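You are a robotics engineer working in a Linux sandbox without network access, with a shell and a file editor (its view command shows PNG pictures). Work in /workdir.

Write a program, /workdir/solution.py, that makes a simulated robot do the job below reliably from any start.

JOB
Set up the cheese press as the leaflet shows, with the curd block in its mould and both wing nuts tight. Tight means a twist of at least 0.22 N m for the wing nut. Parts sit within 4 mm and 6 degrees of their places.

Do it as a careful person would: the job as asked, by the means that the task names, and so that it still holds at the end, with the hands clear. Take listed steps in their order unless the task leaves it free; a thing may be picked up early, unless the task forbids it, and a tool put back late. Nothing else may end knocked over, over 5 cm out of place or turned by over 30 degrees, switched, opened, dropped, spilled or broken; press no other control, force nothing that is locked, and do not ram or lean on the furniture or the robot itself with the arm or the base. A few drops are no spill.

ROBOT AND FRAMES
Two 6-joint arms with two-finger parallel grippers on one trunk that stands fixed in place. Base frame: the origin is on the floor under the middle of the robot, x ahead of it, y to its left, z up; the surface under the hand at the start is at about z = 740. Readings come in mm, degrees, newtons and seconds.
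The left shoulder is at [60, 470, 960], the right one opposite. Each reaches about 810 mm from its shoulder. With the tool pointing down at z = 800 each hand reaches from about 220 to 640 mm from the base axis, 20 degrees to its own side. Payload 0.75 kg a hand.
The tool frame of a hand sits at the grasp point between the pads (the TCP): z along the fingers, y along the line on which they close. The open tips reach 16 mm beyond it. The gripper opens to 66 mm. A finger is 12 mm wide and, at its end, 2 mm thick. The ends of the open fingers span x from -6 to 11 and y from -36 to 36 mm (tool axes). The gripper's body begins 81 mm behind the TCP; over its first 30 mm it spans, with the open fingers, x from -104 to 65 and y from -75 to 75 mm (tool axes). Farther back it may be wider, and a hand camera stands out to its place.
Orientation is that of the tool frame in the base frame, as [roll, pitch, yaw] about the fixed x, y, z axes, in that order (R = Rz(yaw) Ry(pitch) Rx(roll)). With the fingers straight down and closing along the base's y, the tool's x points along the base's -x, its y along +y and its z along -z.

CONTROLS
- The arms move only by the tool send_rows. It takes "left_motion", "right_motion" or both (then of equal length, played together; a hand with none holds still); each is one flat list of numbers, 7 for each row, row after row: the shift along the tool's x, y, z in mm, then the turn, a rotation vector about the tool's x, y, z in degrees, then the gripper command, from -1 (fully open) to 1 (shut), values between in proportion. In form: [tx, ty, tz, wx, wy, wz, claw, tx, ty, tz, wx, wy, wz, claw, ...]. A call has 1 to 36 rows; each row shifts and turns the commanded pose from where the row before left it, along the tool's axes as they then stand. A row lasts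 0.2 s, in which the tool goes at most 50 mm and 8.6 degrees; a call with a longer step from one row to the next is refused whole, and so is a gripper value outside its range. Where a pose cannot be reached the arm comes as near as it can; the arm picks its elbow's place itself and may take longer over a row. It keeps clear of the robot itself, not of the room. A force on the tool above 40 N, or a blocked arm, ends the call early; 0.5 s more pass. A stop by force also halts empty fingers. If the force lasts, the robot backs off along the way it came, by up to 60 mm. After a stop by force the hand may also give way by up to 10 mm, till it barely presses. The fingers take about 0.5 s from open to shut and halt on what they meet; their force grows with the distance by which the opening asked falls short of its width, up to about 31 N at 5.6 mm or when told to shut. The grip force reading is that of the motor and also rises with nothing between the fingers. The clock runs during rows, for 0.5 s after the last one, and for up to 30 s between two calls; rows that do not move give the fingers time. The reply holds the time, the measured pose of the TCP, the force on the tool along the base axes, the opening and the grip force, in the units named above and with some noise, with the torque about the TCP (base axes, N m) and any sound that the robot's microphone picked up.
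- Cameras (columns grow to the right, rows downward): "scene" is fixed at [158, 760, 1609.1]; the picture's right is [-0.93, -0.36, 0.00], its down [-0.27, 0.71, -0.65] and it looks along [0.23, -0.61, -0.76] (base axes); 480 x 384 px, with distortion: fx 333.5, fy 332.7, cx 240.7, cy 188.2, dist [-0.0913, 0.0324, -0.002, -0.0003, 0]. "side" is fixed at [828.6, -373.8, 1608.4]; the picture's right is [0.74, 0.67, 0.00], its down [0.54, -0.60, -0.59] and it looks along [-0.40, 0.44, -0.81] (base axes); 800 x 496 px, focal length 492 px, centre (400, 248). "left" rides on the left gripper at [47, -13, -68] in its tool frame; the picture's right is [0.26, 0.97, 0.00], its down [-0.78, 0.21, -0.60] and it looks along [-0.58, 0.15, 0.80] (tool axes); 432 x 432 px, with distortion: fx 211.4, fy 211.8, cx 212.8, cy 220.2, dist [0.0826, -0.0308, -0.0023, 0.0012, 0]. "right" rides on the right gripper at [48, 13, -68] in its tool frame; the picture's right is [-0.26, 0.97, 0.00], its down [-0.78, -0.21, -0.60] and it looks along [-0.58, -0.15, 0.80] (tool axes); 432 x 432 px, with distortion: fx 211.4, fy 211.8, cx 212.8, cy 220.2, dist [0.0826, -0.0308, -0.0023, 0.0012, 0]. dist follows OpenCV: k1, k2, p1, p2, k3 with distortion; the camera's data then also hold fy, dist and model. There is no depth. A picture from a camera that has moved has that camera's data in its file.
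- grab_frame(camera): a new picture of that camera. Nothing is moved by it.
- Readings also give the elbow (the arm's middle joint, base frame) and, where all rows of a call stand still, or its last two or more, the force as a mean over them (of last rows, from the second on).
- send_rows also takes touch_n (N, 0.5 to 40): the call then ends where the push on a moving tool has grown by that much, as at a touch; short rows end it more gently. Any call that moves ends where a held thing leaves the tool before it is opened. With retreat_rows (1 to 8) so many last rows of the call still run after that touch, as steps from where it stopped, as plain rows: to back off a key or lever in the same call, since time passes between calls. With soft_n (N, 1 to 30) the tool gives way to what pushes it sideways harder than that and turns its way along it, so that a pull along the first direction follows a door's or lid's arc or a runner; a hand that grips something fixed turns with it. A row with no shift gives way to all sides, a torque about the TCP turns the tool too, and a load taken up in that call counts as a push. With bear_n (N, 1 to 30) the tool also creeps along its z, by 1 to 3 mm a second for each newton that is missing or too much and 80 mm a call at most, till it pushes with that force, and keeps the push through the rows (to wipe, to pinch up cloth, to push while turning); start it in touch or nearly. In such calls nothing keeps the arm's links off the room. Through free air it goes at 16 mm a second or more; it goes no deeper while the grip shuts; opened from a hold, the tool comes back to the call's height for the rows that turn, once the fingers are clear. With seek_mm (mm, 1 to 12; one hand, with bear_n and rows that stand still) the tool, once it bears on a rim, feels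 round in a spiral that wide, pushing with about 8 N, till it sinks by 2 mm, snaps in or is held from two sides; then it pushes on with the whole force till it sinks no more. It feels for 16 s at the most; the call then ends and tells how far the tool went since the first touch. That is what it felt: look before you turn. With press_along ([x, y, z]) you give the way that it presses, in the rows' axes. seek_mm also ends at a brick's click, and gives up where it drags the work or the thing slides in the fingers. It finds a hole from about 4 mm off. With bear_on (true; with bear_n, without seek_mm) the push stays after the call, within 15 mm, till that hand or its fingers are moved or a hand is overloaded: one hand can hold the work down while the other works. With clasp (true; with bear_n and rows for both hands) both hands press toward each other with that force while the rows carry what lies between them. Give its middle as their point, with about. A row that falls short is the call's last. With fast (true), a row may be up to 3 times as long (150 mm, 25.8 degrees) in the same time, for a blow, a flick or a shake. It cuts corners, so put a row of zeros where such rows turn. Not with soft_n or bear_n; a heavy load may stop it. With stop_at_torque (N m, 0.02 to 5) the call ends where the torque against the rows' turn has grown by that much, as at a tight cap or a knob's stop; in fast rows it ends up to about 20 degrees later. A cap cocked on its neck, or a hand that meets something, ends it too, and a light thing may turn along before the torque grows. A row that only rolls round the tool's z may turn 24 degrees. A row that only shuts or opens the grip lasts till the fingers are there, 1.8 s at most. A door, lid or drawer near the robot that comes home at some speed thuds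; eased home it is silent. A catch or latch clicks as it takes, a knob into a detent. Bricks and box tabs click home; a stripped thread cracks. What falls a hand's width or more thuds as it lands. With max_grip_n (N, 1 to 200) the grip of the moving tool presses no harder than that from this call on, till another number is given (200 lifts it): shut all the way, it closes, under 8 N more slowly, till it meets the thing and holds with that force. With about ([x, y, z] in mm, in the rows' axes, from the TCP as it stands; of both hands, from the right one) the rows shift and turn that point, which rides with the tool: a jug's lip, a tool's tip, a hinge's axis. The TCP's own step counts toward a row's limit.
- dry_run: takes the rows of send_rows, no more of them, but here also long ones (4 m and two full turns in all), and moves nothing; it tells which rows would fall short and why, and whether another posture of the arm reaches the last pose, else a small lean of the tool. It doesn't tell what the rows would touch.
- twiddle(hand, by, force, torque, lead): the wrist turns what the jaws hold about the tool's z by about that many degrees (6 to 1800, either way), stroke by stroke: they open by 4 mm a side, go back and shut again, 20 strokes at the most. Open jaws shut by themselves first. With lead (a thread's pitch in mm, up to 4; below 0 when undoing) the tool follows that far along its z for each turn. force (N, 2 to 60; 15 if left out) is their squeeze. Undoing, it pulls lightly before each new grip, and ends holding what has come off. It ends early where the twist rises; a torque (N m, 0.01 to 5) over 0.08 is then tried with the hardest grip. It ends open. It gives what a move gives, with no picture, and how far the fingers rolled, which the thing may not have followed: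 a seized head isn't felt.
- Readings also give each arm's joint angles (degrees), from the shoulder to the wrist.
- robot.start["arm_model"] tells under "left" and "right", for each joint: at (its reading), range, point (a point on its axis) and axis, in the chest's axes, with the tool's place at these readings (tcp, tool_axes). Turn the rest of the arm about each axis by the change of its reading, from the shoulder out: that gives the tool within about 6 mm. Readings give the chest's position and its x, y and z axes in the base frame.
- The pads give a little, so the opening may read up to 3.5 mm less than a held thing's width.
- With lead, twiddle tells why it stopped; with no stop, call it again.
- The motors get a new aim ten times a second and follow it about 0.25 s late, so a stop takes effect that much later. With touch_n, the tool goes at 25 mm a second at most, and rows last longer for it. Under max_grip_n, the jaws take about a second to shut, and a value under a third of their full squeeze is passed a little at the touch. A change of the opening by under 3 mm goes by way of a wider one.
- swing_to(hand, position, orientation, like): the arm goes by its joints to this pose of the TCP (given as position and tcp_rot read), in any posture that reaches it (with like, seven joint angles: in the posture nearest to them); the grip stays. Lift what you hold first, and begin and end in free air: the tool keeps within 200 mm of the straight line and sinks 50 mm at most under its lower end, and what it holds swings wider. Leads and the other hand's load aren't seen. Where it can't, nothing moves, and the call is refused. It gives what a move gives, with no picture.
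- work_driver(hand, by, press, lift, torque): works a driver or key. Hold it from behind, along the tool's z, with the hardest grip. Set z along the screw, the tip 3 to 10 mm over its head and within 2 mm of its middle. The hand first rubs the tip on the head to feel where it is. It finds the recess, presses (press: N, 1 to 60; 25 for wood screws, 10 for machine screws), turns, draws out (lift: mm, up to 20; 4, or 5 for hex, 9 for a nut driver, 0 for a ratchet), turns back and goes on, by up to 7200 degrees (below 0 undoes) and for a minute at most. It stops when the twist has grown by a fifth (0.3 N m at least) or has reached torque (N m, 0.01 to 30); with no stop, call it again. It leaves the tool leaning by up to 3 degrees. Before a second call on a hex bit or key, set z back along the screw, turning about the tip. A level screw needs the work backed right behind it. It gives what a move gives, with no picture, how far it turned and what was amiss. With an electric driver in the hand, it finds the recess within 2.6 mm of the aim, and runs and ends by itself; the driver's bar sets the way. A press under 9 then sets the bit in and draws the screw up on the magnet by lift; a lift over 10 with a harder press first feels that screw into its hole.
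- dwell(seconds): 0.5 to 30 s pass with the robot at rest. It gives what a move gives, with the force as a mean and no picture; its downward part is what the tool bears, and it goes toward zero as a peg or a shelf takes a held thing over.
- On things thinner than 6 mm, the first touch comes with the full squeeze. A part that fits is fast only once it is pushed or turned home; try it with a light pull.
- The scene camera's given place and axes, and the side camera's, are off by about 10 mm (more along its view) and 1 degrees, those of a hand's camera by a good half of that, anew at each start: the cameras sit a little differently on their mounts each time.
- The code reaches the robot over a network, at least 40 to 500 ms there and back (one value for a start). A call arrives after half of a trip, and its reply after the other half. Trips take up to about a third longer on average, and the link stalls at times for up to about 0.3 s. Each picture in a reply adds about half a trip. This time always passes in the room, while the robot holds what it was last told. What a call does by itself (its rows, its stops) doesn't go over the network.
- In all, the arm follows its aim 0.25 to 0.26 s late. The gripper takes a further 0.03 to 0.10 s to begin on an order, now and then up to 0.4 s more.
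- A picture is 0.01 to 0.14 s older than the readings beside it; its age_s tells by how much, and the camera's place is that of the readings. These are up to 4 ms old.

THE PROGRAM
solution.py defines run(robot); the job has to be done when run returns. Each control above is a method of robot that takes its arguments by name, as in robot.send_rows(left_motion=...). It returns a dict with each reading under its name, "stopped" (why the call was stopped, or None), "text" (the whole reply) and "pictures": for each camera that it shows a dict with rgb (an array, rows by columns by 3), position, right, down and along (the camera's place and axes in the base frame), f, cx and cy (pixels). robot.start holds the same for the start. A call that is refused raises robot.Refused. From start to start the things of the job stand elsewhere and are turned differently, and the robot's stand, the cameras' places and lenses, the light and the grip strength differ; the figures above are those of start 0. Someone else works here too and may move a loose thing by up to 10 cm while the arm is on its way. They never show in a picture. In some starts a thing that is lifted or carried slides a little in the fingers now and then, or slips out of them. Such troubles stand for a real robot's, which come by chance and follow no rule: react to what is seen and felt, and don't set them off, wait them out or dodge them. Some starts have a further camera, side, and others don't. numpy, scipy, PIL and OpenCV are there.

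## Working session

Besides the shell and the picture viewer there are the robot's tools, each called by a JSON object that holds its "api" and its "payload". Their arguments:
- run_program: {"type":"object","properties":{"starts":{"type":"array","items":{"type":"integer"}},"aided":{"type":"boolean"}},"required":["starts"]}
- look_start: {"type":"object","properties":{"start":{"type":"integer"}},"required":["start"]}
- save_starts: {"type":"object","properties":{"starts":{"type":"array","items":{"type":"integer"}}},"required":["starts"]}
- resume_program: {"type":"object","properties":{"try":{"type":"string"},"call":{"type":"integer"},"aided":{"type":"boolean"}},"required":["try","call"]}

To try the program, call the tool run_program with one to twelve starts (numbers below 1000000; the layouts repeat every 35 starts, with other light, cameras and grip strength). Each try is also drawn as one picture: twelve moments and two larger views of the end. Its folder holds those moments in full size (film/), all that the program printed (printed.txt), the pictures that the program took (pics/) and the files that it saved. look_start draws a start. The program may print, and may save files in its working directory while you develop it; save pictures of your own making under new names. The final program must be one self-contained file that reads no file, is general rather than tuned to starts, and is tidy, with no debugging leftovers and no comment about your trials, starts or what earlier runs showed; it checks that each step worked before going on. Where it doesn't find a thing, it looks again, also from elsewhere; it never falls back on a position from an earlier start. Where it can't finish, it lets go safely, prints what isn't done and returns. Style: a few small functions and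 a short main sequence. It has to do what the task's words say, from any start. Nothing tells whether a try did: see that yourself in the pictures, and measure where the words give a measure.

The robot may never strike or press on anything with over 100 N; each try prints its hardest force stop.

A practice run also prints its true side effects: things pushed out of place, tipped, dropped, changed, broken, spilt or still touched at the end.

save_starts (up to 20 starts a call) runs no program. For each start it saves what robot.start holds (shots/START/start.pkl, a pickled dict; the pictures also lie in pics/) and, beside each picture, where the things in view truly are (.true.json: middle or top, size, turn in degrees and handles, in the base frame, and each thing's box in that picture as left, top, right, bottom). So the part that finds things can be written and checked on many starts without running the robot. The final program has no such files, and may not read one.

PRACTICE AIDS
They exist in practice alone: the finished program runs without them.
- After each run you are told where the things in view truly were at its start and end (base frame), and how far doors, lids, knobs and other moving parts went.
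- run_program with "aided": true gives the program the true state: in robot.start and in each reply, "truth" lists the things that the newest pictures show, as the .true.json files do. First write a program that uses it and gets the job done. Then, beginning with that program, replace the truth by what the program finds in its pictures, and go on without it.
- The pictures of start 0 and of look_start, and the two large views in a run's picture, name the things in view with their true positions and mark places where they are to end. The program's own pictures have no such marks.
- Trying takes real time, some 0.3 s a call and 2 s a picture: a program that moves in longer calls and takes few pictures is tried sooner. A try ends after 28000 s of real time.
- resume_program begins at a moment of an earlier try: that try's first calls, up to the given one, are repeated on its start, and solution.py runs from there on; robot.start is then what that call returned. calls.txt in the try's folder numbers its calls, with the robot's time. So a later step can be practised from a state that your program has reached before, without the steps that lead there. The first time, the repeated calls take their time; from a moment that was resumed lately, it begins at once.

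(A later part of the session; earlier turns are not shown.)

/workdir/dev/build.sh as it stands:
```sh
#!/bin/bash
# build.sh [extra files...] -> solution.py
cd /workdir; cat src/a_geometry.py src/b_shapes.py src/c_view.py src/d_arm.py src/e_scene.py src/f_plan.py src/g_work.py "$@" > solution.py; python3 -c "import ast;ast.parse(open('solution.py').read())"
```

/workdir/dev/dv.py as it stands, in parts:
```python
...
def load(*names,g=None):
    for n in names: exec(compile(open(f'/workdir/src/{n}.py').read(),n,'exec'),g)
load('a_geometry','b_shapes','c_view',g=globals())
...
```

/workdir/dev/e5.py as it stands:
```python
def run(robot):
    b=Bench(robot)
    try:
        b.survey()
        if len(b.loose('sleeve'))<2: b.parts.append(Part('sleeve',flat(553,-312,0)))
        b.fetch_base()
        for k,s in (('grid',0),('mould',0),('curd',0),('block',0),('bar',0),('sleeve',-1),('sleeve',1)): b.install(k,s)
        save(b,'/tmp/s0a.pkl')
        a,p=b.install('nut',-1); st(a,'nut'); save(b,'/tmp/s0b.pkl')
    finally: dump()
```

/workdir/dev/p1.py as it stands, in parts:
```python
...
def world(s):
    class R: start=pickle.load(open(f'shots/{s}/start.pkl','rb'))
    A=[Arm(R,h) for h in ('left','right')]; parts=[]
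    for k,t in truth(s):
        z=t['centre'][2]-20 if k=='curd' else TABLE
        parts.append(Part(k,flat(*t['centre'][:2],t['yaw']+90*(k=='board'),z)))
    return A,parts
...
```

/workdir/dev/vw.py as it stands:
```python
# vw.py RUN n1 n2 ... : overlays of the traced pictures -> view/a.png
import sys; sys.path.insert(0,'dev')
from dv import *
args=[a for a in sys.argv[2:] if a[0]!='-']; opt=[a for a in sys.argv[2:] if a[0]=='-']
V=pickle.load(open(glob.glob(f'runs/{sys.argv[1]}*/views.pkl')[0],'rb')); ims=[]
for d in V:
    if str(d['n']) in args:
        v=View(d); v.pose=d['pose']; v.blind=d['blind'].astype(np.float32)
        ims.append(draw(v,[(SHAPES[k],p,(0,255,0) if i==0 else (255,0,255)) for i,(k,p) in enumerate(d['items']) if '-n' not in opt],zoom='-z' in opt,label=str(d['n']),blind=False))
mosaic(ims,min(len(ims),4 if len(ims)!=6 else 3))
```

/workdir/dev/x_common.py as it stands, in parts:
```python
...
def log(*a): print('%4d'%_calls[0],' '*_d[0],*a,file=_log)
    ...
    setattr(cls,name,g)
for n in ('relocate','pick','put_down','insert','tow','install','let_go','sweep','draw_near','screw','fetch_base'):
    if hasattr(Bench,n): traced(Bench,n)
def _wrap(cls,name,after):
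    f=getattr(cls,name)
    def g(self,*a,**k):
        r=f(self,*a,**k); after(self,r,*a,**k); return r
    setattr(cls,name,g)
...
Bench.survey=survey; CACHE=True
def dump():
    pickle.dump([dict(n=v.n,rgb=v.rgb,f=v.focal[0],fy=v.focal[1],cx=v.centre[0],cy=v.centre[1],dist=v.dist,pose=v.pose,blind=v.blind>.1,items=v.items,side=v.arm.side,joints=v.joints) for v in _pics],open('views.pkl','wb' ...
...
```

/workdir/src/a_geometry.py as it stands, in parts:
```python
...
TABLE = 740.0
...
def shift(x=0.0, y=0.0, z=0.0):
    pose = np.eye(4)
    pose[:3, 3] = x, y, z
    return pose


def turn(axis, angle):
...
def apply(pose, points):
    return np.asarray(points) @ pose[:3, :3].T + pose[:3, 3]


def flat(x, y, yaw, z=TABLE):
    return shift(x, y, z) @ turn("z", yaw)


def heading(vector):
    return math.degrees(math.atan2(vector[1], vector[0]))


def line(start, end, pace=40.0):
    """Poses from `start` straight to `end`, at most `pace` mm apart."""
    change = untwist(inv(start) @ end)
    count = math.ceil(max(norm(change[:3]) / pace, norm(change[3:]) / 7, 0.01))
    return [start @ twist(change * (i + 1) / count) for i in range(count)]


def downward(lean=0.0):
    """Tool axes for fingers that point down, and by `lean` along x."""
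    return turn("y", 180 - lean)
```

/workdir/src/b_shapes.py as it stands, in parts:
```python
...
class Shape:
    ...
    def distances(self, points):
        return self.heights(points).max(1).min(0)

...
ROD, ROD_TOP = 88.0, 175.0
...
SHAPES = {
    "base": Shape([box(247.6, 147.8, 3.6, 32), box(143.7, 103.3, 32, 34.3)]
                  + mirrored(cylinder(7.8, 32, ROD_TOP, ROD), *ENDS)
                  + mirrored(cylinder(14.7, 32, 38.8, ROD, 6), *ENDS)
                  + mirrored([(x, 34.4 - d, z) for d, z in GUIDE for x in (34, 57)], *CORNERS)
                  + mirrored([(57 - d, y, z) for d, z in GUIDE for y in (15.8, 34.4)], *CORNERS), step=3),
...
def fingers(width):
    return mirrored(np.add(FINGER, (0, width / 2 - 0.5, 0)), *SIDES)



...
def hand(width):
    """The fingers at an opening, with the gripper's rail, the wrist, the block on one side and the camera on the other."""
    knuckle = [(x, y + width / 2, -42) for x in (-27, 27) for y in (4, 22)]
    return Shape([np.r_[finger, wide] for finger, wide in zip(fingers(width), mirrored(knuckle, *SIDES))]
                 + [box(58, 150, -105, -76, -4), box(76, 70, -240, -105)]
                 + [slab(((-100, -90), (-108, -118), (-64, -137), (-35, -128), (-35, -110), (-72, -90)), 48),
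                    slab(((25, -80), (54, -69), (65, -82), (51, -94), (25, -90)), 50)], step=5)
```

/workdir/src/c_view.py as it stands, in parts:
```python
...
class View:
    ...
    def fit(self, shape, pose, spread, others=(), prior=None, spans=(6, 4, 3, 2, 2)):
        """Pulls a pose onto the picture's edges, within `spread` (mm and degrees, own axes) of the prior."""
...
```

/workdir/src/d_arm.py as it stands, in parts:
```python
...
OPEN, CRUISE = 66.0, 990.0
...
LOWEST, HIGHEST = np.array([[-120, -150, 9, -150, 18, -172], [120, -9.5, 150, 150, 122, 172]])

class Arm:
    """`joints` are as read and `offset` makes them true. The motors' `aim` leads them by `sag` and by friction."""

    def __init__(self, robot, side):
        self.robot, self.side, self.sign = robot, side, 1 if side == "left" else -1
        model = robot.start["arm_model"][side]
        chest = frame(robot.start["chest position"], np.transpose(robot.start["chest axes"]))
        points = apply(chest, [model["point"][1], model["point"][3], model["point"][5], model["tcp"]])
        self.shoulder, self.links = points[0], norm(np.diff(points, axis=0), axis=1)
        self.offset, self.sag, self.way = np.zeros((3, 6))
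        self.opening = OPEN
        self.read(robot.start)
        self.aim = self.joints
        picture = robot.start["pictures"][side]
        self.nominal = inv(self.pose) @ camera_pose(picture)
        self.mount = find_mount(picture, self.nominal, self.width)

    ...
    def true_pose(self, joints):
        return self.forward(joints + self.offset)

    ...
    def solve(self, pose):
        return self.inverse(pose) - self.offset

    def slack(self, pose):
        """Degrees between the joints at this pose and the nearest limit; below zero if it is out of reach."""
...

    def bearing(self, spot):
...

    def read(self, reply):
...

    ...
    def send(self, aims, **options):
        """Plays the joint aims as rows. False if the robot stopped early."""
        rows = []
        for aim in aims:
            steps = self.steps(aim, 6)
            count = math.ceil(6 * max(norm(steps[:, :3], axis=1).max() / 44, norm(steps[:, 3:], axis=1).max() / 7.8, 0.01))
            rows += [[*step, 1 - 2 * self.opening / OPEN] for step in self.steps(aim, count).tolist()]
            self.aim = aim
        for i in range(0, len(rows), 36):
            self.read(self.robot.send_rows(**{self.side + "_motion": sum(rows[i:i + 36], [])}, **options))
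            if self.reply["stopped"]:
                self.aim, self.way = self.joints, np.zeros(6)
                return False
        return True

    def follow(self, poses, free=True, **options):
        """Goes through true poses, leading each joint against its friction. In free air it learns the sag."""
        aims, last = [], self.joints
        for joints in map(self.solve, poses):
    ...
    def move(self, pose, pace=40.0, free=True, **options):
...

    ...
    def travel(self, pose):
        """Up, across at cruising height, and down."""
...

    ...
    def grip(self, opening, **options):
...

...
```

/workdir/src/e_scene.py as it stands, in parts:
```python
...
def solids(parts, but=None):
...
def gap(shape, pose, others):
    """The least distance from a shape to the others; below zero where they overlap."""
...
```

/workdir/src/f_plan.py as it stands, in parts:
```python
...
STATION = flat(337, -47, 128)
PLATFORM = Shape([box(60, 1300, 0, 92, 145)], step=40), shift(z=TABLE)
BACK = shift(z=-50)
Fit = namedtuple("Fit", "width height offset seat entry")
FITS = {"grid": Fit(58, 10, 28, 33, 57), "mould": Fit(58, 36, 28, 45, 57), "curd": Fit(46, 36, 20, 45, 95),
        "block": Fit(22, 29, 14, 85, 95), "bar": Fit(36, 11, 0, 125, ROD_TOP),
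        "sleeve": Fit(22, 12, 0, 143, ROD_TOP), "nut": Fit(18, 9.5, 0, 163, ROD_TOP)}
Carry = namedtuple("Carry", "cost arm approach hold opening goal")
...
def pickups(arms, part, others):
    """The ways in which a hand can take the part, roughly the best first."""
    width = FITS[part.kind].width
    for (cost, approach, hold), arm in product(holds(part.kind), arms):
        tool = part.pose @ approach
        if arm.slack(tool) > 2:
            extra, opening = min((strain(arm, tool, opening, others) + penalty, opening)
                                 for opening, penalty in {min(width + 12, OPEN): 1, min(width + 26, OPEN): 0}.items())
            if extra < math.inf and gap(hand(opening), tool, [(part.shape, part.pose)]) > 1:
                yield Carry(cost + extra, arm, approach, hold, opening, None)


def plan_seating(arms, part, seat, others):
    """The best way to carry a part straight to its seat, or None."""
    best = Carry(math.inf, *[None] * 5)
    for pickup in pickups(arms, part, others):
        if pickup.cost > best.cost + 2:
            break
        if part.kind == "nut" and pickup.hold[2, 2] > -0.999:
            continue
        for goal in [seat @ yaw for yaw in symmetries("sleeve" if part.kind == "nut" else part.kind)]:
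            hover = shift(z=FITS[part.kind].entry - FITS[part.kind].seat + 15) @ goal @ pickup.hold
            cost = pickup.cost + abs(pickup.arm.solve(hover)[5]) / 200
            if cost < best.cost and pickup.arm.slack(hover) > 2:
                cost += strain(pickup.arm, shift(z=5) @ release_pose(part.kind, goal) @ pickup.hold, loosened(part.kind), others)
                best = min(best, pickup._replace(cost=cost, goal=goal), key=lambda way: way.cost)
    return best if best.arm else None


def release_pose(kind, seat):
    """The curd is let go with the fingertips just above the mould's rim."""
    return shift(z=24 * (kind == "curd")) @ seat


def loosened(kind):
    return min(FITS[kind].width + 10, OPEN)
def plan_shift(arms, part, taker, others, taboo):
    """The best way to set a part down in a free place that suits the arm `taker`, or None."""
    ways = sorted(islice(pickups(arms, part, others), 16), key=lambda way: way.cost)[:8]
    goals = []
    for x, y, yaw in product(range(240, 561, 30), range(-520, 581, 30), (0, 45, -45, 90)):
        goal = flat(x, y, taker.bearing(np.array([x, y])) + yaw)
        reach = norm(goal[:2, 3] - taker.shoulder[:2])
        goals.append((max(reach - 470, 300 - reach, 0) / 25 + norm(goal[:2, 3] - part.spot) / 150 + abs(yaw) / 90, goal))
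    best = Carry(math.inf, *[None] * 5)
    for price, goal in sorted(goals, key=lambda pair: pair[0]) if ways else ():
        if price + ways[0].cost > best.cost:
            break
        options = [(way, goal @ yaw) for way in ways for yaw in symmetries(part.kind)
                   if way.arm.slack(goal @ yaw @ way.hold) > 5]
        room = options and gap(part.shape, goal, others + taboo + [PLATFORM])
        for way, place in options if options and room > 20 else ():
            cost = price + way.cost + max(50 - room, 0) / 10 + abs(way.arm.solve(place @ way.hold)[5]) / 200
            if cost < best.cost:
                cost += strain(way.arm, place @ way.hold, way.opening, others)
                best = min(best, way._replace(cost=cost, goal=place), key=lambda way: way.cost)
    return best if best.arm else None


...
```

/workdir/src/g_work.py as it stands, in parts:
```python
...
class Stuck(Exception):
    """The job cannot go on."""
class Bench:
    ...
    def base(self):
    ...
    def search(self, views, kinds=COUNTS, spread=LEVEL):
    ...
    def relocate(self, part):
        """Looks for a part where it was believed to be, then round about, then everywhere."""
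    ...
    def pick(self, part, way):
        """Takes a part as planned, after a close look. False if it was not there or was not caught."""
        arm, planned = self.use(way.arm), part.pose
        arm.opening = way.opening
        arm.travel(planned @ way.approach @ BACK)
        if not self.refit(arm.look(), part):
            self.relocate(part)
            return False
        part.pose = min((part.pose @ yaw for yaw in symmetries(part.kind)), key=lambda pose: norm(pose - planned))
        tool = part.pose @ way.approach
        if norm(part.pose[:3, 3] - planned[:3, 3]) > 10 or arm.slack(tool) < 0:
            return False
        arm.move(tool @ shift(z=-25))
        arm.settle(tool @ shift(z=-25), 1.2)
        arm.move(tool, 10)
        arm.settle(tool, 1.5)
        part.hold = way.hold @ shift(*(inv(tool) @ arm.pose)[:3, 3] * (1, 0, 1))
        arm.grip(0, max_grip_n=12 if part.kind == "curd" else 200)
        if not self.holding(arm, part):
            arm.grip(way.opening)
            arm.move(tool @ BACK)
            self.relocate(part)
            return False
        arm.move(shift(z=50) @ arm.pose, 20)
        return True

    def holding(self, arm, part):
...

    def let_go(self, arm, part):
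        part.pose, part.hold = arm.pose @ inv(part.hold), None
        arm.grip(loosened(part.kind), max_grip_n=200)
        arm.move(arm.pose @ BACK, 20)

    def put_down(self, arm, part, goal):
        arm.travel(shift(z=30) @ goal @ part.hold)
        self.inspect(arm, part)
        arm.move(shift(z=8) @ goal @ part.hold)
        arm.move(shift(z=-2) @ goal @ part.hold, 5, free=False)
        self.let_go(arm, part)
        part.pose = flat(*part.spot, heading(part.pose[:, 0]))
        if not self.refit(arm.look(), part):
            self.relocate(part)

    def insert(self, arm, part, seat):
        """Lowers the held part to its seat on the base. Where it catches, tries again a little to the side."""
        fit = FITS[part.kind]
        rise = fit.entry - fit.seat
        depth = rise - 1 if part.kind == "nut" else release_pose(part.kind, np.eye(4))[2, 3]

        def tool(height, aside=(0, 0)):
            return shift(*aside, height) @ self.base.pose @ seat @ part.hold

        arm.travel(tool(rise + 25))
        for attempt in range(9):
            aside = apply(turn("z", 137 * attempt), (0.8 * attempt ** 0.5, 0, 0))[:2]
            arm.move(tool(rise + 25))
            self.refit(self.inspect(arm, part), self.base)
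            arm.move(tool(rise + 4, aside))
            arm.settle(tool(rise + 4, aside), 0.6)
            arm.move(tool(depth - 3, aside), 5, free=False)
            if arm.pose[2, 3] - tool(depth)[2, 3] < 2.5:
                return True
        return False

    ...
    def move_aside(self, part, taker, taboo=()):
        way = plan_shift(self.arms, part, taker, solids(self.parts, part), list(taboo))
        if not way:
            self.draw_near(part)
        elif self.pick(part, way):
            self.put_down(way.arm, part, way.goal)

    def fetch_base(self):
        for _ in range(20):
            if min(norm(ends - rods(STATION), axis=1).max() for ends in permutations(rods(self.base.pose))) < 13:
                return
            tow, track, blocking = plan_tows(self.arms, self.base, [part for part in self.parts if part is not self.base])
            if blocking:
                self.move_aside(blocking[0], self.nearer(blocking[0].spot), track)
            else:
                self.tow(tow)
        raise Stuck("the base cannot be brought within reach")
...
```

```bash
cd /workdir; cut -c1-150 runs/013*/trace.txt | head -90
```

```text
   2  survey leaflet(786.0,183.6,740.9|-97.5 t1.5) base(503.6,48.8,740.1|8.1 t0.1) bar(379.7,-230.5,739.9|-1.7 t0.0) board(530.0,520.3,739.9|14.9 t0.1
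   2  fetch_base
   2   pick bar(379.7,-230.5,739.9|-1.7 t0.0) R0 c0.4 ->(360.0,-280.0,740.0|-147.7 t0.0)
   4    see bar [ 0.9  0.8  0.6 -0.1 -0.5  0.1] q0.99 sh0.72 
  10   put_down R bar(380.6,-229.7,740.5|-1.6 t0.5) (360.0,-280.0,740.0|-147.7 t0.0)
  12    held bar [-1.   0.3  0.8 -0.3 -0.5  0.2] w 34.9
  14    let_go R bar(361.6,-280.4,768.5|-147.9 t0.6)
  17    see bar [ 2.  -0.1  0.6  0.  -0.5  0. ] q0.77 sh0.73 
  17   pick block(305.0,-103.4,740.0|21.4 t0.1) R0 c2.0 ->(450.0,-370.0,740.0|-165.6 t0.0)
  19    see block [ 0.3  0.5 -0.   0.5  0.1  0. ] q0.59 sh1.00 
  23   put_down R block(305.0,-102.8,740.0|21.4 t0.5) (450.0,-370.0,740.0|-165.6 t0.0)
  25    held block [ 0.3 -0.   1.6  0.9  0.1 -0.1] w 21.2
  27    let_go R block(445.8,-368.0,771.1|-165.8 t0.6)
  30    see block [ 0.6  1.2  2.5  0.4  0.2 -0.1] q0.63 sh0.88 
  30   pick nut(333.7,136.4,740.0|78.7 t0.0) L10 c0.7 ->(390.0,200.0,740.0|-39.3 t0.0)
  33    see nut [-0.1 -0.1 -0.6  0.   0.   0.4] q0.52 sh1.00 
  38   put_down L nut(333.8,136.3,739.4|79.1 t0.0) (390.0,200.0,740.0|-39.3 t0.0)
  40    held nut [-0.   0.6  0.  -0.7 -0.7 -0.2] w 17.0
  42    let_go L nut(390.7,204.1,765.3|-39.2 t0.7)
  45    see nut [-1.2  0.3 -1.7  0.5 -0.  -0.4] q0.62 sh1.00 
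  45   tow L c5.7 ->(358.6,-34.6,740.0|-68.2 t0.0)
  47    see base [ 1.2 -0.9 -1.5 -0.1 -0.3  0.3] q0.65 sh0.18 
  74    relocate base(358.6,-34.6,740.0|-68.2 t0.0)
  77     see base [-1.4  2.2  0.2 -0.2 -0.2  2.7] q0.03 sh0.65 MISS
  81  install grid 0
  81   pick grid(526.5,232.5,739.8|50.0 t0.1) L0 c1.7 ->(300.0,290.0,740.0|-36.9 t0.0)
  84    see grid [-0.8 -0.6 -0.1 -0.8 -0.2  0.1] q0.94 sh1.00 
  89   put_down L grid(526.4,231.5,739.7|50.1 t0.8) (300.0,290.0,740.0|-36.9 t0.0)
  91    held grid [-0.2  0.4  0.4 -0.6 -0.3  0.4] w 57.0
  93    let_go L grid(296.1,294.3,771.6|-37.0 t1.0)
  96    see grid [-0.7  0.1 -0.9 -0.5  0.1 -0.1] q0.90 sh1.00 
  96   pick grid(300.3,289.4,739.1|-37.0 t0.5) L0 c0.2 ->(300.0,290.0,740.0|-36.9 t0.0)
  98    see grid [ 0.1 -0.2 -0.1 -0.2 -0.  -0. ] q0.90 sh1.00 
 112   put_down L grid(300.3,289.2,739.0|-37.0 t0.7) (300.0,290.0,740.0|-36.9 t0.0)
 114    held grid [ 0.5  0.5  0.4 -0.2  0.1  0.2] w 56.7
 116    let_go L grid(297.2,292.0,769.1|-36.5 t0.8)
 119    see grid [-0.6  0.1 -1.1 -0.4  0.1 -0.1] q0.90 sh0.98 
 119   pick grid(299.1,290.2,738.9|-37.1 t0.4) L0 c0.2 ->(300.0,290.0,740.0|-36.9 t0.0)
 121    see grid [ 0.1 -0.   0.2 -0.3  0.   0. ] q0.91 sh1.00 
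 126   put_down L grid(299.1,290.2,739.1|-37.0 t0.6) (300.0,290.0,740.0|-36.9 t0.0)
 128    held grid [ 0.8  0.3 -5.7 -1.   0.2  0.1] w 56.9
 130    let_go L grid(297.8,292.6,763.7|-37.0 t1.2)
 133    see grid [-0.9  0.1 -1.  -0.5  0.2 -0.1] q0.91 sh0.99 
 133   pick grid(299.1,289.9,739.0|-37.2 t0.5) L0 c0.2 ->(300.0,290.0,740.0|-36.9 t0.0)
 135    see grid [ 0.2 -0.3 -0.2 -0.1 -0.   0. ] q0.90 sh1.00 
 142   put_down L grid(299.0,289.5,738.8|-37.2 t0.6) (300.0,290.0,740.0|-36.9 t0.0)
 143    STOP left stopped in row 12 (left hand): the held thing left the tool; the commanded pose is now the measured one
 144    held grid [-0.4 -0.  -0.9  0.1  0.5 -0. ] w 0.0
 146    let_go L grid(291.9,294.9,791.3|-37.2 t2.6)
 147     STOP left stopped in row 1 (left hand): the force on the tool passed its limit at 40 N (the readings are from after the 
 149    see grid [ 1.8  1.1 -1.1  0.2  0.3  0.9] q0.12 sh1.00 MISS
 149    relocate grid(307.0,287.6,740.0|-36.8 t0.0)
 151     see grid [ 1.6  1.1 -0.8  0.  -0.1  1. ] q0.18 sh1.00 MISS
 155   pick grid(315.3,295.4,738.6|144.1 t0.1) L0 c0.3 ->(300.0,290.0,740.0|143.1 t0.0)
 157    see grid [ 0.   0.4  0.4  0.5 -0.  -0. ] q0.90 sh1.00 
 169   put_down L grid(315.1,295.0,739.0|144.1 t0.5) (300.0,290.0,740.0|143.1 t0.0)
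 171    held grid [-0.6 -0.4  0.3  0.5  0.5 -0.4] w 57.0
 173    let_go L grid(297.9,292.6,769.7|142.5 t0.3)
 176    see grid [ 0.5  0.3 -1.1  0.5 -0.1  0. ] q0.90 sh1.00 
 176   pick grid(299.6,291.9,738.9|143.4 t0.5) L0 c0.2 ->(300.0,290.0,740.0|143.1 t0.0)
 178    see grid [ 0.2 -0.   0.2  0.2  0.  -0. ] q0.89 sh1.00 
 184   put_down L grid(299.5,292.0,739.1|143.3 t0.7) (300.0,290.0,740.0|143.1 t0.0)
 185    STOP left stopped in row 8 (left hand): the held thing left the tool; the commanded pose is now the measured one
 186    held grid [-0.3 -0.  -2.  -0.1 -0.8 -0.2] w 0.0
 188    STOP left stopped in row 3 (left hand): the force on the tool passed its limit at 44 N (the readings are from after the 
 188    let_go L grid(298.3,289.0,959.4|142.8 t1.3)
 191    see grid [ 0.7 -2.7 -0.1 -0.1 -0.8  1.7] q0.15 sh1.00 MISS
 191    relocate grid(304.6,286.8,740.0|143.3 t0.0)
 193     see grid [ 0.6 -3.2 -1.2 -0.  -0.1  1.6] q0.18 sh1.00 MISS
 197   pick grid(315.7,303.4,738.7|144.9 t0.1) L0 c0.3 ->(300.0,290.0,740.0|143.1 t0.0)
 199    see grid [-0.1  0.2  0.5  0.5 -0.1  0. ] q0.90 sh1.00 
 215   put_down L grid(315.6,303.2,739.2|144.9 t0.6) (300.0,290.0,740.0|143.1 t0.0)
 217    held grid [-0.8 -0.4  0.6  0.4  0.1 -0.2] w 57.0
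 219    let_go L grid(298.4,293.1,767.8|142.8 t0.3)
 220     STOP left stopped in row 1 (left hand): the force on the tool passed its limit at 40 N (the readings are from after the 
 222    see grid [ 1.  -0.2 -1.1  0.5 -0.2  0. ] q0.92 sh0.99 
 222   pick grid(300.4,290.0,738.9|143.1 t0.5) L0 c0.2 ->(300.0,290.0,740.0|143.1 t0.0)
 224    see grid [-0.3  0.3  0.   0.2  0.1  0. ] q0.90 sh1.00 
 228   put_down L grid(300.5,289.6,738.9|143.1 t0.6) (300.0,290.0,740.0|143.1 t0.0)
 230    held grid [-0.8 -0.4  0.4  0.3  0.   0. ] w 57.2
 232    let_go L grid(299.4,289.9,769.2|142.9 t0.5)
 235    see grid [ 1.1 -0.2 -1.2  0.4 -0.1 -0.1] q0.90 sh0.99 
 235   pick grid(299.0,291.3,738.8|143.0 t0.4) L0 c0.2 ->(300.0,290.0,740.0|143.1 t0.0)
 237    see grid [-0.1 -0.   0.2  0.3  0.1 -0. ] q0.90 sh1.00 
 242   put_down L grid(299.0,291.2,739.0|143.0 t0.7) (300.0,290.0,740.0|143.1 t0.0)
 244    held grid [-0.7 -0.4  0.5  0.2  0.4 -0.6] w 57.1
 246    let_go L grid(297.5,291.2,769.6|142.6 t0.0)
 249    see grid [ 1.  -0.3 -1.   0.5 -0.2 -0. ] q0.92 sh1.00 
 249   pick grid(300.0,290.2,739.0|143.0 t0.5) L0 c0.2 ->(300.0,290.0,740.0|143.1 t0.0)
 251    see grid [-0.2  0.2  0.1  0.3  0.  -0. ] q0.90 sh1.00 
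```

```bash
cd /workdir; sed -n '217,221p' runs/013*/calls.txt | cut -c1-260; cat > /tmp/q.py <<'E'
import sys; sys.path.insert(0,'dev')
from p1 import *
A,parts=world(0); B=[(SHAPES['base'],STATION)]; seat=STATION@shift(0,0,38)
for lean in (10,20,25,30):
  for off in (7,14,21,28):
    tool=seat@shift(-off,0,10)@turn('z',180)@downward(lean)@shift(-3,0,-8)
    H=hand(66); rel=inv(STATION)@tool
    d=SHAPES['base'].distances(apply(rel,H.probes)); i=d.argmin()
    print(lean,off,'slack %.0f %.0f'%(A[0].slack(tool),A[0].slack(tool@BACK)),'gap %.1f %.1f'%(gap(H,tool,B),gap(H,tool@BACK,B)),H.probes[i])
E
python3 /tmp/q.py
```

```text
217 333.2 s grab_frame
218 334.4 s send_rows
219 335.8 s send_rows
220 336.9 s send_rows
221 338.3 s send_rows
10 7 slack 16 22 gap -8.6 4.4 [-100.     2.4  -90. ]
10 14 slack 14 20 gap -14.9 9.8 [ 8.8 32.5 14.5]
10 21 slack 12 18 gap -16.1 15.1 [-6.26 33.44  2.73]
10 28 slack 10 16 gap -16.9 20.5 [ -6.26 -33.44   2.73]
20 7 slack 22 28 gap 2.5 -9.1 [ 65.    2.5 -82. ]
20 14 slack 21 29 gap 5.6 -3.7 [ 8.8 32.5 14.5]
20 21 slack 20 27 gap 0.2 -0.1 [-100.     2.4  -90. ]
20 28 slack 18 26 gap -2.2 6.3 [-6.26 33.44  2.73]
25 7 slack 17 19 gap -6.1 -9.5 [ 65.    2.5 -82. ]
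25 14 slack 18 20 gap 0.2 -9.0 [ 65.    2.5 -82. ]
25 21 slack 19 21 gap 5.4 -6.7 [ 8.8 32.5 14.5]
25 28 slack 20 22 gap -0.2 -1.2 [-0.8 32.5 14.5]
30 7 slack 8 10 gap -19.6 -6.6 [ 51.    2.5 -94. ]
30 14 slack 9 11 gap -13.5 -7.9 [ 65.    2.5 -82. ]
30 21 slack 11 12 gap -7.5 -9.3 [ 8.8 32.5 14.5]
30 28 slack 12 13 gap -1.4 -8.0 [-0.8 32.5 14.5]
```

```bash
cd /workdir; python3 - <<'E'
def sub(p,*pairs):
    p='/workdir/src/'+p; s=open(p).read()
    for a,b in zip(pairs[::2],pairs[1::2]):
        assert a in s,(p,a); s=s.replace(a,b)
    open(p,'w').write(s)
open('/workdir/dev/ed.py','w').write('''def sub(p,*pairs):
    p=p if '/' in p else '/workdir/src/'+p; s=open(p).read()
    for a,b in zip(pairs[::2],pairs[1::2]):
        assert a in s,(p,a); s=s.replace(a,b)
    open(p,'w').write(s)
def func(p,name,new):
    """replace a whole function/method (by name) with new text"""
    import re
    p=p if '/' in p else '/workdir/src/'+p; s=open(p).read()
    m=re.search(r'^( *)(?:@[^\\n]*\\n *)*def '+name+r'\\(',s,re.M); assert m,name
    d=s.index('def '+name+'(',m.start()); ind=len(m.group(1))
    e=re.compile(r'\\n+(?= {0,%d}\\S)'%ind).search(s,d); end=e.start() if e else len(s.rstrip('\\n'))
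    open(p,'w').write(s[:m.start()]+new.strip('\\n')+s[end:])
''')
import sys; sys.path.insert(0,'dev'); from ed import *
func('f_plan.py','strain','''
def strain(arm, tools, opening, others):
    """The cost of having the hand at these poses: it grows near joint limits and obstacles, and is infinite beyond them."""
    slack = min(map(arm.slack, tools))
    if slack < 1.5 or apply(tools[0], hand(opening).corners)[:, 2].min() < TABLE - 2:
        return math.inf
    room = min(gap(hand(opening), tool, others + [PLATFORM]) for tool in tools)
    return math.inf if room < 2.5 else max(10 - slack, 0) ** 2 / 25 + max(12 - room, 0) ** 2 / 25
''')
sub('f_plan.py','strain(arm, tool, opening, others) + penalty','strain(arm, [tool, tool @ BACK], opening, others) + penalty',
'''            hover = shift(z=FITS[part.kind].entry - FITS[part.kind].seat + 15) @ goal @ pickup.hold
            cost = pickup.cost + abs(pickup.arm.solve(hover)[5]) / 200
            if cost < best.cost and pickup.arm.slack(hover) > 2:
                cost += strain(pickup.arm, shift(z=5) @ release_pose(part.kind, goal) @ pickup.hold, loosened(part.kind), others)
''','''            tools = [shift(z=z) @ goal @ pickup.hold for z in (fit.drop + 5, fit.entry - fit.seat + 25)]
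            cost = pickup.cost + abs(pickup.arm.solve(tools[0])[5]) / 200
            if cost < best.cost:
                cost += strain(pickup.arm, tools, loosened(part.kind), others)
''','''    best = Carry(math.inf, *[None] * 5)
    for pickup in pickups(arms, part, others):''','''    best, fit = Carry(math.inf, *[None] * 5), FITS[part.kind]
    for pickup in pickups(arms, part, others):''',
'strain(way.arm, place @ way.hold, way.opening, others)','strain(way.arm, [shift(z=z) @ place @ way.hold for z in (0, 50)], way.opening, others)',
'"width height offset seat entry")','"width height offset seat entry drop", defaults=[0])','Fit(46, 36, 20, 45, 95)','Fit(46, 36, 20, 45, 95, 24)','Fit(58, 10, 28, 33, 57)','Fit(58, 11, 28, 33, 57)','Fit(18, 9.5, 0, 163, ROD_TOP)','Fit(18, 9.5, 0, 163, ROD_TOP, 11)',
'''def release_pose(kind, seat):
    """The curd is let go with the fingertips just above the mould's rim."""
    return shift(z=24 * (kind == "curd")) @ seat


''','')
func('d_arm.py','above','''
    def above(self, pose, height=CRUISE):
        """The pose raised to a height, and drawn in as far as the reach asks for."""
        pose = shift(z=max(height - pose[2, 3], 0)) @ pose
        inward = shift(*apply(turn("z", self.bearing(pose[:2, 3])), (-4, 0, 0)))
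        while (joints := self.solve(pose))[2] < LOWEST[2] + 1 or joints[1] > HIGHEST[1]:
            pose = inward @ pose
        return pose
''')
sub('d_arm.py','''class Arm:''','''class Dropped(Exception):
    """A part has left the fingers."""


class Arm:''','self.opening = OPEN\n','self.opening, self.least_width = OPEN, -math.inf\n',
'''                self.aim, self.way = self.joints, np.zeros(6)
                return False
''','''                self.aim, self.way = self.joints, np.zeros(6)
            if self.width < self.least_width:
                self.least_width = -math.inf
                raise Dropped
            if self.reply["stopped"]:
                return False
''')
sub('g_work.py','''        arm.move(shift(z=50) @ arm.pose, 20)
        return True
''','''        arm.least_width = arm.width - 5
        arm.move(arm.above(arm.pose, arm.pose[2, 3] + 25), 15)
        return True

    def carry(self, arm, part, goal):
        """Takes the tool to the goal low over the table, and higher where something is in the way."""
        others = solids(self.parts, part) + [PLATFORM]

        def clear(tool):
            pose = tool @ inv(part.hold)
            return (apply(pose, part.shape.corners)[:, 2].min() > TABLE + 18
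                    and min(gap(part.shape, pose, others), gap(hand(loosened(part.kind)), tool, others)) > 16)

        change = arm.solve(goal) - arm.joints
        path = [arm.true_pose(arm.joints + k * change) for k in np.linspace(0, 1, 2 + int(max(abs(change) / (3, 5, 5, 8, 8, 8))))]
        heights = [next((z for z in np.arange(tool[2, 3], CRUISE, 12) if clear(arm.above(tool, z))), CRUISE) for tool in path]
        path = [arm.above(tool, max(heights[max(i - 1, 0):i + 2])) for i, tool in enumerate(path)]
        arm.follow(line(arm.pose, path[0], 25) + path[1:] + line(path[-1], goal, 25))
''','arm.travel(shift(z=30) @ goal @ part.hold)','self.carry(arm, part, shift(z=25) @ goal @ part.hold)','arm.travel(tool(rise + 25))','self.carry(arm, part, tool(rise + 25))',
'''        depth = rise - 1 if part.kind == "nut" else release_pose(part.kind, np.eye(4))[2, 3]
''','','tool(depth - 3, aside)','tool(fit.drop - 3, aside)','tool(depth)[2, 3]','tool(fit.drop)[2, 3]')
func('g_work.py','let_go','''
    def let_go(self, arm, part):
        part.pose, part.hold, arm.least_width = arm.pose @ inv(part.hold), None, -math.inf
        arm.move(shift(z=0.3) @ arm.pose, free=False)
        arm.grip(loosened(part.kind), max_grip_n=200)
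        arm.move(arm.above(arm.pose, arm.pose[2, 3] + 55), 20)

    def recover(self, arm):
        """Finds the part that has slipped out of the fingers."""
        part = next(part for part in self.parts if part.hold is not None)
        fallen = arm.pose @ inv(part.hold)
        part.pose, part.hold = flat(*fallen[:2, 3], heading(fallen[:, 0])), None
        arm.grip(OPEN, max_grip_n=200)
        self.relocate(part)
''')
sub('g_work.py','''        elif self.pick(part, way):
            self.put_down(way.arm, part, way.goal)
''','''            return
        try:
            if self.pick(part, way):
                self.put_down(way.arm, part, way.goal)
        except Dropped:
            self.recover(way.arm)
''','''            if self.pick(part, way):
                if not self.insert(way.arm, part, seat):
                    raise Stuck(f"the {kind} does not go in")
                if kind == "nut":
                    return way.arm, part
                self.let_go(way.arm, part)
                part.seat, part.pose = seat, self.base.pose @ seat
                return
''','''            try:
                if self.pick(part, way):
                    if not self.insert(way.arm, part, seat):
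                        raise Stuck(f"the {kind} does not go in")
                    if kind == "nut":
                        return way.arm, part
                    self.let_go(way.arm, part)
                    part.seat, part.pose = seat, self.base.pose @ seat
                    return
            except Dropped:
                self.recover(way.arm)
''','''            arm.grip(way.opening)
''','''            part.hold = None
            arm.grip(way.opening)
''')
sub('/workdir/dev/x_common.py',"'fetch_base')","'fetch_base','recover')","def dump():","""def _settle(self,r,pose,tolerance=1):
    if tolerance<1: log('settled',self.pose[:3,3]-pose[:3,3])
_wrap(Arm,'settle',_settle)
def _move(self,r,pose,pace=40,free=True,**k):
    if pace==5: log('lowered',self.pose[:3,3]-pose[:3,3],'F',np.array(self.reply[self.side+'_wrist_force']))
_wrap(Arm,'move',_move)
def dump():""")
E
dev/build.sh dev/x_common.py dev/e5.py; python3 dev/p1.py 0 8
```

```text
0 block>r0/1.8@360,-370 nut>l0/0.6@390,200 TOWl5.6 TOWl2.9 grid=l20/2.2 mould=l10/0.3 curd=l0/0.7 block=r0/0.4 bar=r20/1.2 sleeve=r0/0.1 sleeve=l10/1.8 nut=r0/0.4 nut=l0/0.4 [8s]
8 TOWl3.2 TOWr3.2 grid=l20/4.6 mould=l10/0.3 curd=l0/0.7 block=r0/0.4 bar=r10/1.3 sleeve=r0/0.1 sleeve=r10/0.6 nut=r0/1.0 nut>r40/6.6@390,-250 nut=r0/0.4 [5s]
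```

{"api": "run_program", "payload": {"starts": [0], "aided": true}}

```text
start 0: the program ran to its end; ended at 628 s after 440 calls; force stops 0; side effects: cp nut2 is still touched; picture: runs/014_start0/film.png
truly, at the start (base frame, mm): press base middle [501.0, 44.0, 827.0], turned 8.0 degrees; drain grid middle [525.0, 228.0, 746.0], turned -131.0 degrees; cheese mould middle [450.0, 363.0, 765.0], turned 28.0 degrees; curd block middle [459.0, 534.0, 772.0], turned 130.0 degrees; press block middle [301.0, -108.0, 760.0], turned -159.0 degrees; cross bar middle [376.0, -235.0, 749.0], turned -2.0 degrees; spacer sleeve middle [551.0, -316.0, 750.0], turned 72.0 degrees; spacer sleeve middle [250.0, 99.0, 750.0], turned -51.0 degrees; wing nut middle [332.0, 134.0, 752.0], turned -102.0 degrees; wing nut middle [548.0, -208.0, 752.0], turned 49.0 degrees
truly, at the end (base frame, mm): press base middle [325.0, -56.0, 827.0], turned -54.0 degrees; drain grid middle [327.0, -55.0, 781.0], turned 126.0 degrees; cheese mould middle [316.0, 408.0, 765.0], turned 145.0 degrees; curd block middle [324.0, -51.0, 807.0], turned -54.0 degrees; press block middle [326.0, -51.0, 847.0], turned 127.0 degrees; cross bar middle [325.0, -55.0, 876.0], turned -54.0 degrees; spacer sleeve middle [377.0, -126.0, 895.0], turned 57.0 degrees; spacer sleeve middle [274.0, 16.0, 895.0], turned 135.0 degrees; wing nut middle [387.0, 194.0, 752.0], turned 141.0 degrees; wing nut middle [379.0, -129.0, 926.0], turned 38.0 degrees; curd board middle [533.0, 516.0, 746.0], turned -76.0 degrees
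```

```bash
cd /workdir; sed -n '/install grid/,$p' runs/014*/trace.txt | cut -c1-120 | head -100
```

```text
  94  install grid 0
  94   pick grid(526.5,232.5,739.8|50.0 t0.1) L20 c2.2 ->(329.2,-52.5,773.1|-53.5 t0.7)
  97    see grid [-0.3 -0.4 -0.7 -0.6 -0.1  0.2] q0.88 sh0.85 
 104   insert L grid(526.6,232.1,739.1|50.2 t0.6) (0.0,0.0,33.0|180.0 t0.0)
 107    held grid [ 0.2  0.5 -0.6 -0.4 -3.1 -0.1] w 57.0
 107    see base [-2.8  0.1 -0.8 -0.6 -0.4  0.4] q0.39 sh0.14 MISS
 116    settled [ 0.4 -1.   4. ]
 117    lowered [ 2.2 -1.5  3.4] F [-0.8 -0.5  5.4]
 117   let_go L grid(330.7,-55.1,824.4|-53.7 t4.2)
 120  install mould 0
 120   pick mould(448.6,366.7,740.1|28.6 t0.1) L10 c0.3 ->(329.3,-52.4,785.1|-53.5 t0.7)
 122    see mould [-1.  -0.2  0.1  0.2 -0.2  0.2] q0.67 sh0.85 
 130   insert L mould(447.8,366.0,740.2|28.7 t0.3) (0.0,0.0,45.0|180.0 t0.0)
 133    held mould [ 0.1  0.7 -1.3  0.1 -1.2  0. ] w 57.1
 133    see base [-2.4 -0.1 -0.7 -0.6 -0.4  0.4] q0.35 sh0.23 
 142    settled [ 1.1 -1.2  0.1]
 143    lowered [ 1.2 -1.2 18.6] F [ 1.4 -3.  29.5]
 145    held mould [-0.2  0.3  0.   0.3  0.7 -0. ] w 57.0
 145    see base [-0.5  0.5 -0.5  0.1 -0.2 -0. ] q0.37 sh0.16 
 154    settled [0.7 0.6 0.2]
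 155    lowered [ 1.2 -0.9 18. ] F [-0.6  4.1 23.2]
 157    held mould [ 0.1  0.7 -0.4  2.5 -0.6 -0.3] w 57.0
 157    see base [ 0.3  1.  -1.2  0.1  0.1  0.2] q0.36 sh0.16 
 166    settled [1.9 0.  1.5]
 167    lowered [ 3.3 -0.9 15. ] F [-3.9  8.3 34. ]
 169    held mould [-0.3 -1.2  0.6 -2.3 -0.  -0.4] w 57.9
 169    see base [-1.8 -0.9  0.8 -0.1  0.1 -0. ] q0.42 sh0.13 MISS
 178    settled [-0.3  1.  -2.6]
 179    lowered [ 0.7 -1.8 10. ] F [-1.   3.5 15.2]
 181    held mould [-2.5 -0.2 -0.3 -1.4  2.7  0.5] w 57.1
 181    see base [-0.1 -0.9  0.6 -0.  -0.4  0. ] q0.50 sh0.21 
 190    settled [ 0.1 -0.9  1.8]
 191    lowered [ 1.9 -0.8  8. ] F [ 0.2  2.7 13. ]
 193    held mould [-0.8 -0.1  0.2 -0.1  0.5 -0. ] w 57.1
 193    see base [ 0.1  0.   0.2 -0.   0.1 -0.1] q0.45 sh0.23 
 202    settled [ 0.4 -0.4 -0.5]
 203    lowered [-1.5 -0.4  8.1] F [-1.8  4.5 14.9]
 205    held mould [-1.1  0.   0.3  0.   1.2 -0. ] w 57.1
 205    see base [ 0.9 -0.3  0.6 -0.2  0.5 -0. ] q0.52 sh0.23 
 214    settled [-1.2  0.8  0.6]
 215    lowered [ 1.3 -0.8  7.3] F [0.1 0.5 8.9]
 217    held mould [-0.6 -0.1 -1.5  0.5  1.2  0.4] w 57.1
 217    see base [-0.5  0.1 -0.1 -0.   0.1  0.1] q0.57 sh0.23 
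 226    settled [ 0.3  0.9 -1.9]
 227    lowered [0.8 0.5 5.8] F [0.3 0.2 5.3]
 229    held mould [-0.1  0.1 -0.4  0.3  0.2  0. ] w 57.1
 229    see base [ 0.3  0.   0.2 -0.  -0.1  0.1] q0.57 sh0.23 
 238    settled [-0.2 -0.8  2.5]
 239    lowered [ 0.1 -1.2  5.1] F [-1.1  0.7 11.5]
 239   let_go L mould(328.2,-53.3,820.2|-52.6 t0.6)
 242  install curd 0
 242   pick curd(456.6,539.4,749.7|130.8 t2.1) L0 c0.9 ->(329.7,-54.6,784.3|-52.8 t0.3)
 244    see curd [-1.1  1.6  2.   1.8  2.1  0.1] q0.67 sh1.00 
 253   insert L curd(456.1,537.5,751.7|130.8 t1.5) (0.0,0.0,45.0|180.0 t0.0)
 256    held curd [-0.4  0.5 -2.9  0.   2.2  0. ] w 45.5
 256    see base [ 0.5 -0.2 -0.3 -0.1 -0.3 -0. ] q0.54 sh0.31 
 265    settled [-0.1 -2.7  5. ]
 266    lowered [0.1 2.3 0.7] F [ 0.4 -3.3 -0.5]
 266   let_go L curd(333.2,-52.6,856.5|-52.6 t1.8)
 269  install block 0
 269   pick block(451.3,-366.7,742.7|-165.8 t0.9) R0 c0.3 ->(329.5,-54.5,824.0|-52.8 t0.4)
 272    see block [-0.4  0.3 -0.1  1.   0.6 -0.1] q0.59 sh1.00 
 279   insert R block(451.8,-366.8,742.6|-165.8 t2.1) (-0.0,-0.0,85.0|180.0 t0.0)
 282    held block [-0.8 -0.2  0.3  0.3  0.  -0.2] w 21.5
 282    see base [ 1.6 -1.1  0.6  0.7  0.9 -0.7] q0.53 sh0.31 
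 291    settled [-0.7  1.1 -1.9]
 292    lowered [ 0.7 -0.4  5.6] F [-0.2 -0.2  5.4]
 294    held block [-0.4  0.3 -0.2  0.3  0.4  0.2] w 21.5
 294    see base [-0.1  0.1 -0.3  0.1  0.1  0.1] q0.53 sh0.32 
 303    settled [-0.8 -0.1 -0.2]
 304    lowered [0.7 2.5 5.5] F [-1.  -0.2  8.3]
 304   let_go R block(329.2,-49.6,861.1|-52.8 t0.2)
 307  install bar 0
 307   pick bar(357.3,-281.6,740.9|-147.9 t0.5) R0 c0.4 ->(329.3,-50.3,864.3|-53.5 t0.9)
 309    see bar [-0.6  0.  -0.1 -0.  -0.1 -0. ] q0.75 sh0.73 
 321   recover R
 322    relocate bar(358.5,-279.9,740.0|-148.3 t0.0)
 324     see bar [ 1.2 -2.9 -0.7  0.  -0.  -1.6] q0.91 sh1.00 
 324   pick bar(355.9,-278.1,739.3|-149.9 t0.0) R0 c0.4 ->(329.3,-50.3,864.3|-53.5 t0.9)
 326    see bar [-1.6 -0.4  1.3  0.1 -0.4  0.1] q0.74 sh0.75 
 332   insert R bar(357.1,-276.9,740.6|-149.8 t0.5) (-0.0,0.0,125.0|180.0 t0.0)
 335    held bar [-0.8  0.2  0.4 -0.1  0.9 -0.4] w 35.3
 335    see base [-0.6  0.7  0.3  0.6  0.4  0.1] q0.60 sh0.18 
 340    settled [ 0.2 -0.1 -0. ]
 341    lowered [ 0.2 -1.   4.6] F [-0.7 -0.8  7.8]
 341   let_go R bar(329.8,-48.4,938.2|-53.6 t0.8)
 344  install sleeve -1
 344   pick sleeve(553.0,-312.0,740.0|0.0 t0.0) R0 c0.1 ->(382.3,-119.9,884.4|-23.3 t1.5)
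 346    see sleeve [ 3.3  0.5  0.8  0.1 -0.3  0.3] q0.55 sh1.00 
 355   insert R sleeve(556.3,-311.5,740.8|0.3 t0.3) (-88.0,-0.0,143.0|-150.0 t0.0)
 358    held sleeve [ 0.5 -0.2 -0.2  0.  -1.  -0. ] w 20.4
 358    see base [ 0.7  0.1  0.8 -0.1 -0.7 -0.5] q0.49 sh0.39 
 365    settled [0.4 0.  0.1]
 366    lowered [ 0.1 -0.2  1.2] F [2.3 0.6 3. ]
 366   let_go R sleeve(383.6,-121.2,942.5|-23.4 t2.1)
 369  install sleeve 1
 369   pick sleeve(252.4,101.3,740.1|4.9 t0.0) L20 c1.2 ->(278.1,20.6,882.8|-173.8 t1.0)
 372    see sleeve [-0.1 -1.   0.   0.   0.  -0.2] q0.59 sh1.00 
 381   insert L sleeve(252.4,100.3,740.1|4.7 t0.0) (88.0,-0.0,143.0|60.0 t0.0)
 385    held sleeve [-0.4 -0.2 -2.9  0.6 -0.9  0. ] w 19.4
```

```bash
cd /workdir; python3 dev/vw.py 014 107 133 229 244 256 282 335 358; tail -22 runs/014*/trace.txt | cut -c1-130
```

```text
 372    see sleeve [-0.1 -1.   0.   0.   0.  -0.2] q0.59 sh1.00 
 381   insert L sleeve(252.4,100.3,740.1|4.7 t0.0) (88.0,-0.0,143.0|60.0 t0.0)
 385    held sleeve [-0.4 -0.2 -2.9  0.6 -0.9  0. ] w 19.4
 385    see base [-1.3 -0.3  0.1 -0.6 -0.4  0.8] q0.75 sh0.28 
 394    settled [ 0.6 -0.   0.6]
 395    lowered [-0.9 -2.6  9.1] F [ 1.4 -4.7  9.7]
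 397    held sleeve [ 0.4 -0.3  4.1  0.7 -2.4 -0. ] w 19.6
 397    see base [ 0.5  0.4  0.1 -0.2 -0.3 -0.1] q0.76 sh0.25 
 406    settled [ 0.5 -0.7  1.6]
 407    lowered [-0.6 -1.3  3.9] F [ 1.  -2.6  2.1]
 407   let_go L sleeve(275.9,20.8,938.0|-173.0 t3.1)
 410  SAVED /tmp/s0a.pkl
 410  install nut -1
 410   pick nut(551.9,-203.9,740.0|48.1 t0.0) R0 c0.4 ->(383.1,-124.1,903.2|36.9 t0.3)
 413    see nut [ 1.6 -0.8 -1.4 -0.1 -0.1  1. ] q0.59 sh1.00 
 427   insert R nut(553.6,-203.2,738.6|49.1 t0.1) (-88.0,-0.0,163.0|-90.0 t0.0)
 430    held nut [-0.1 -0.4 -3.   0.4  4.4  0.6] w 16.9
 430    see base [ 2.   1.8 -8.1  2.5  0.5 -0.9] q0.25 sh0.39 MISS
 439    settled [-1.4  0.6  0.6]
 440    lowered [0.  1.2 3.3] F [-0.9 -1.3  9.8]
 440  nut t628 (384.8,-121.1,937.3|-143.6 t4.4) err None F [-0.9 -1.3  9.8] M [-0.09, 0.22, -0.01] w 17.0 
 440  SAVED /tmp/s0b.pkl
```

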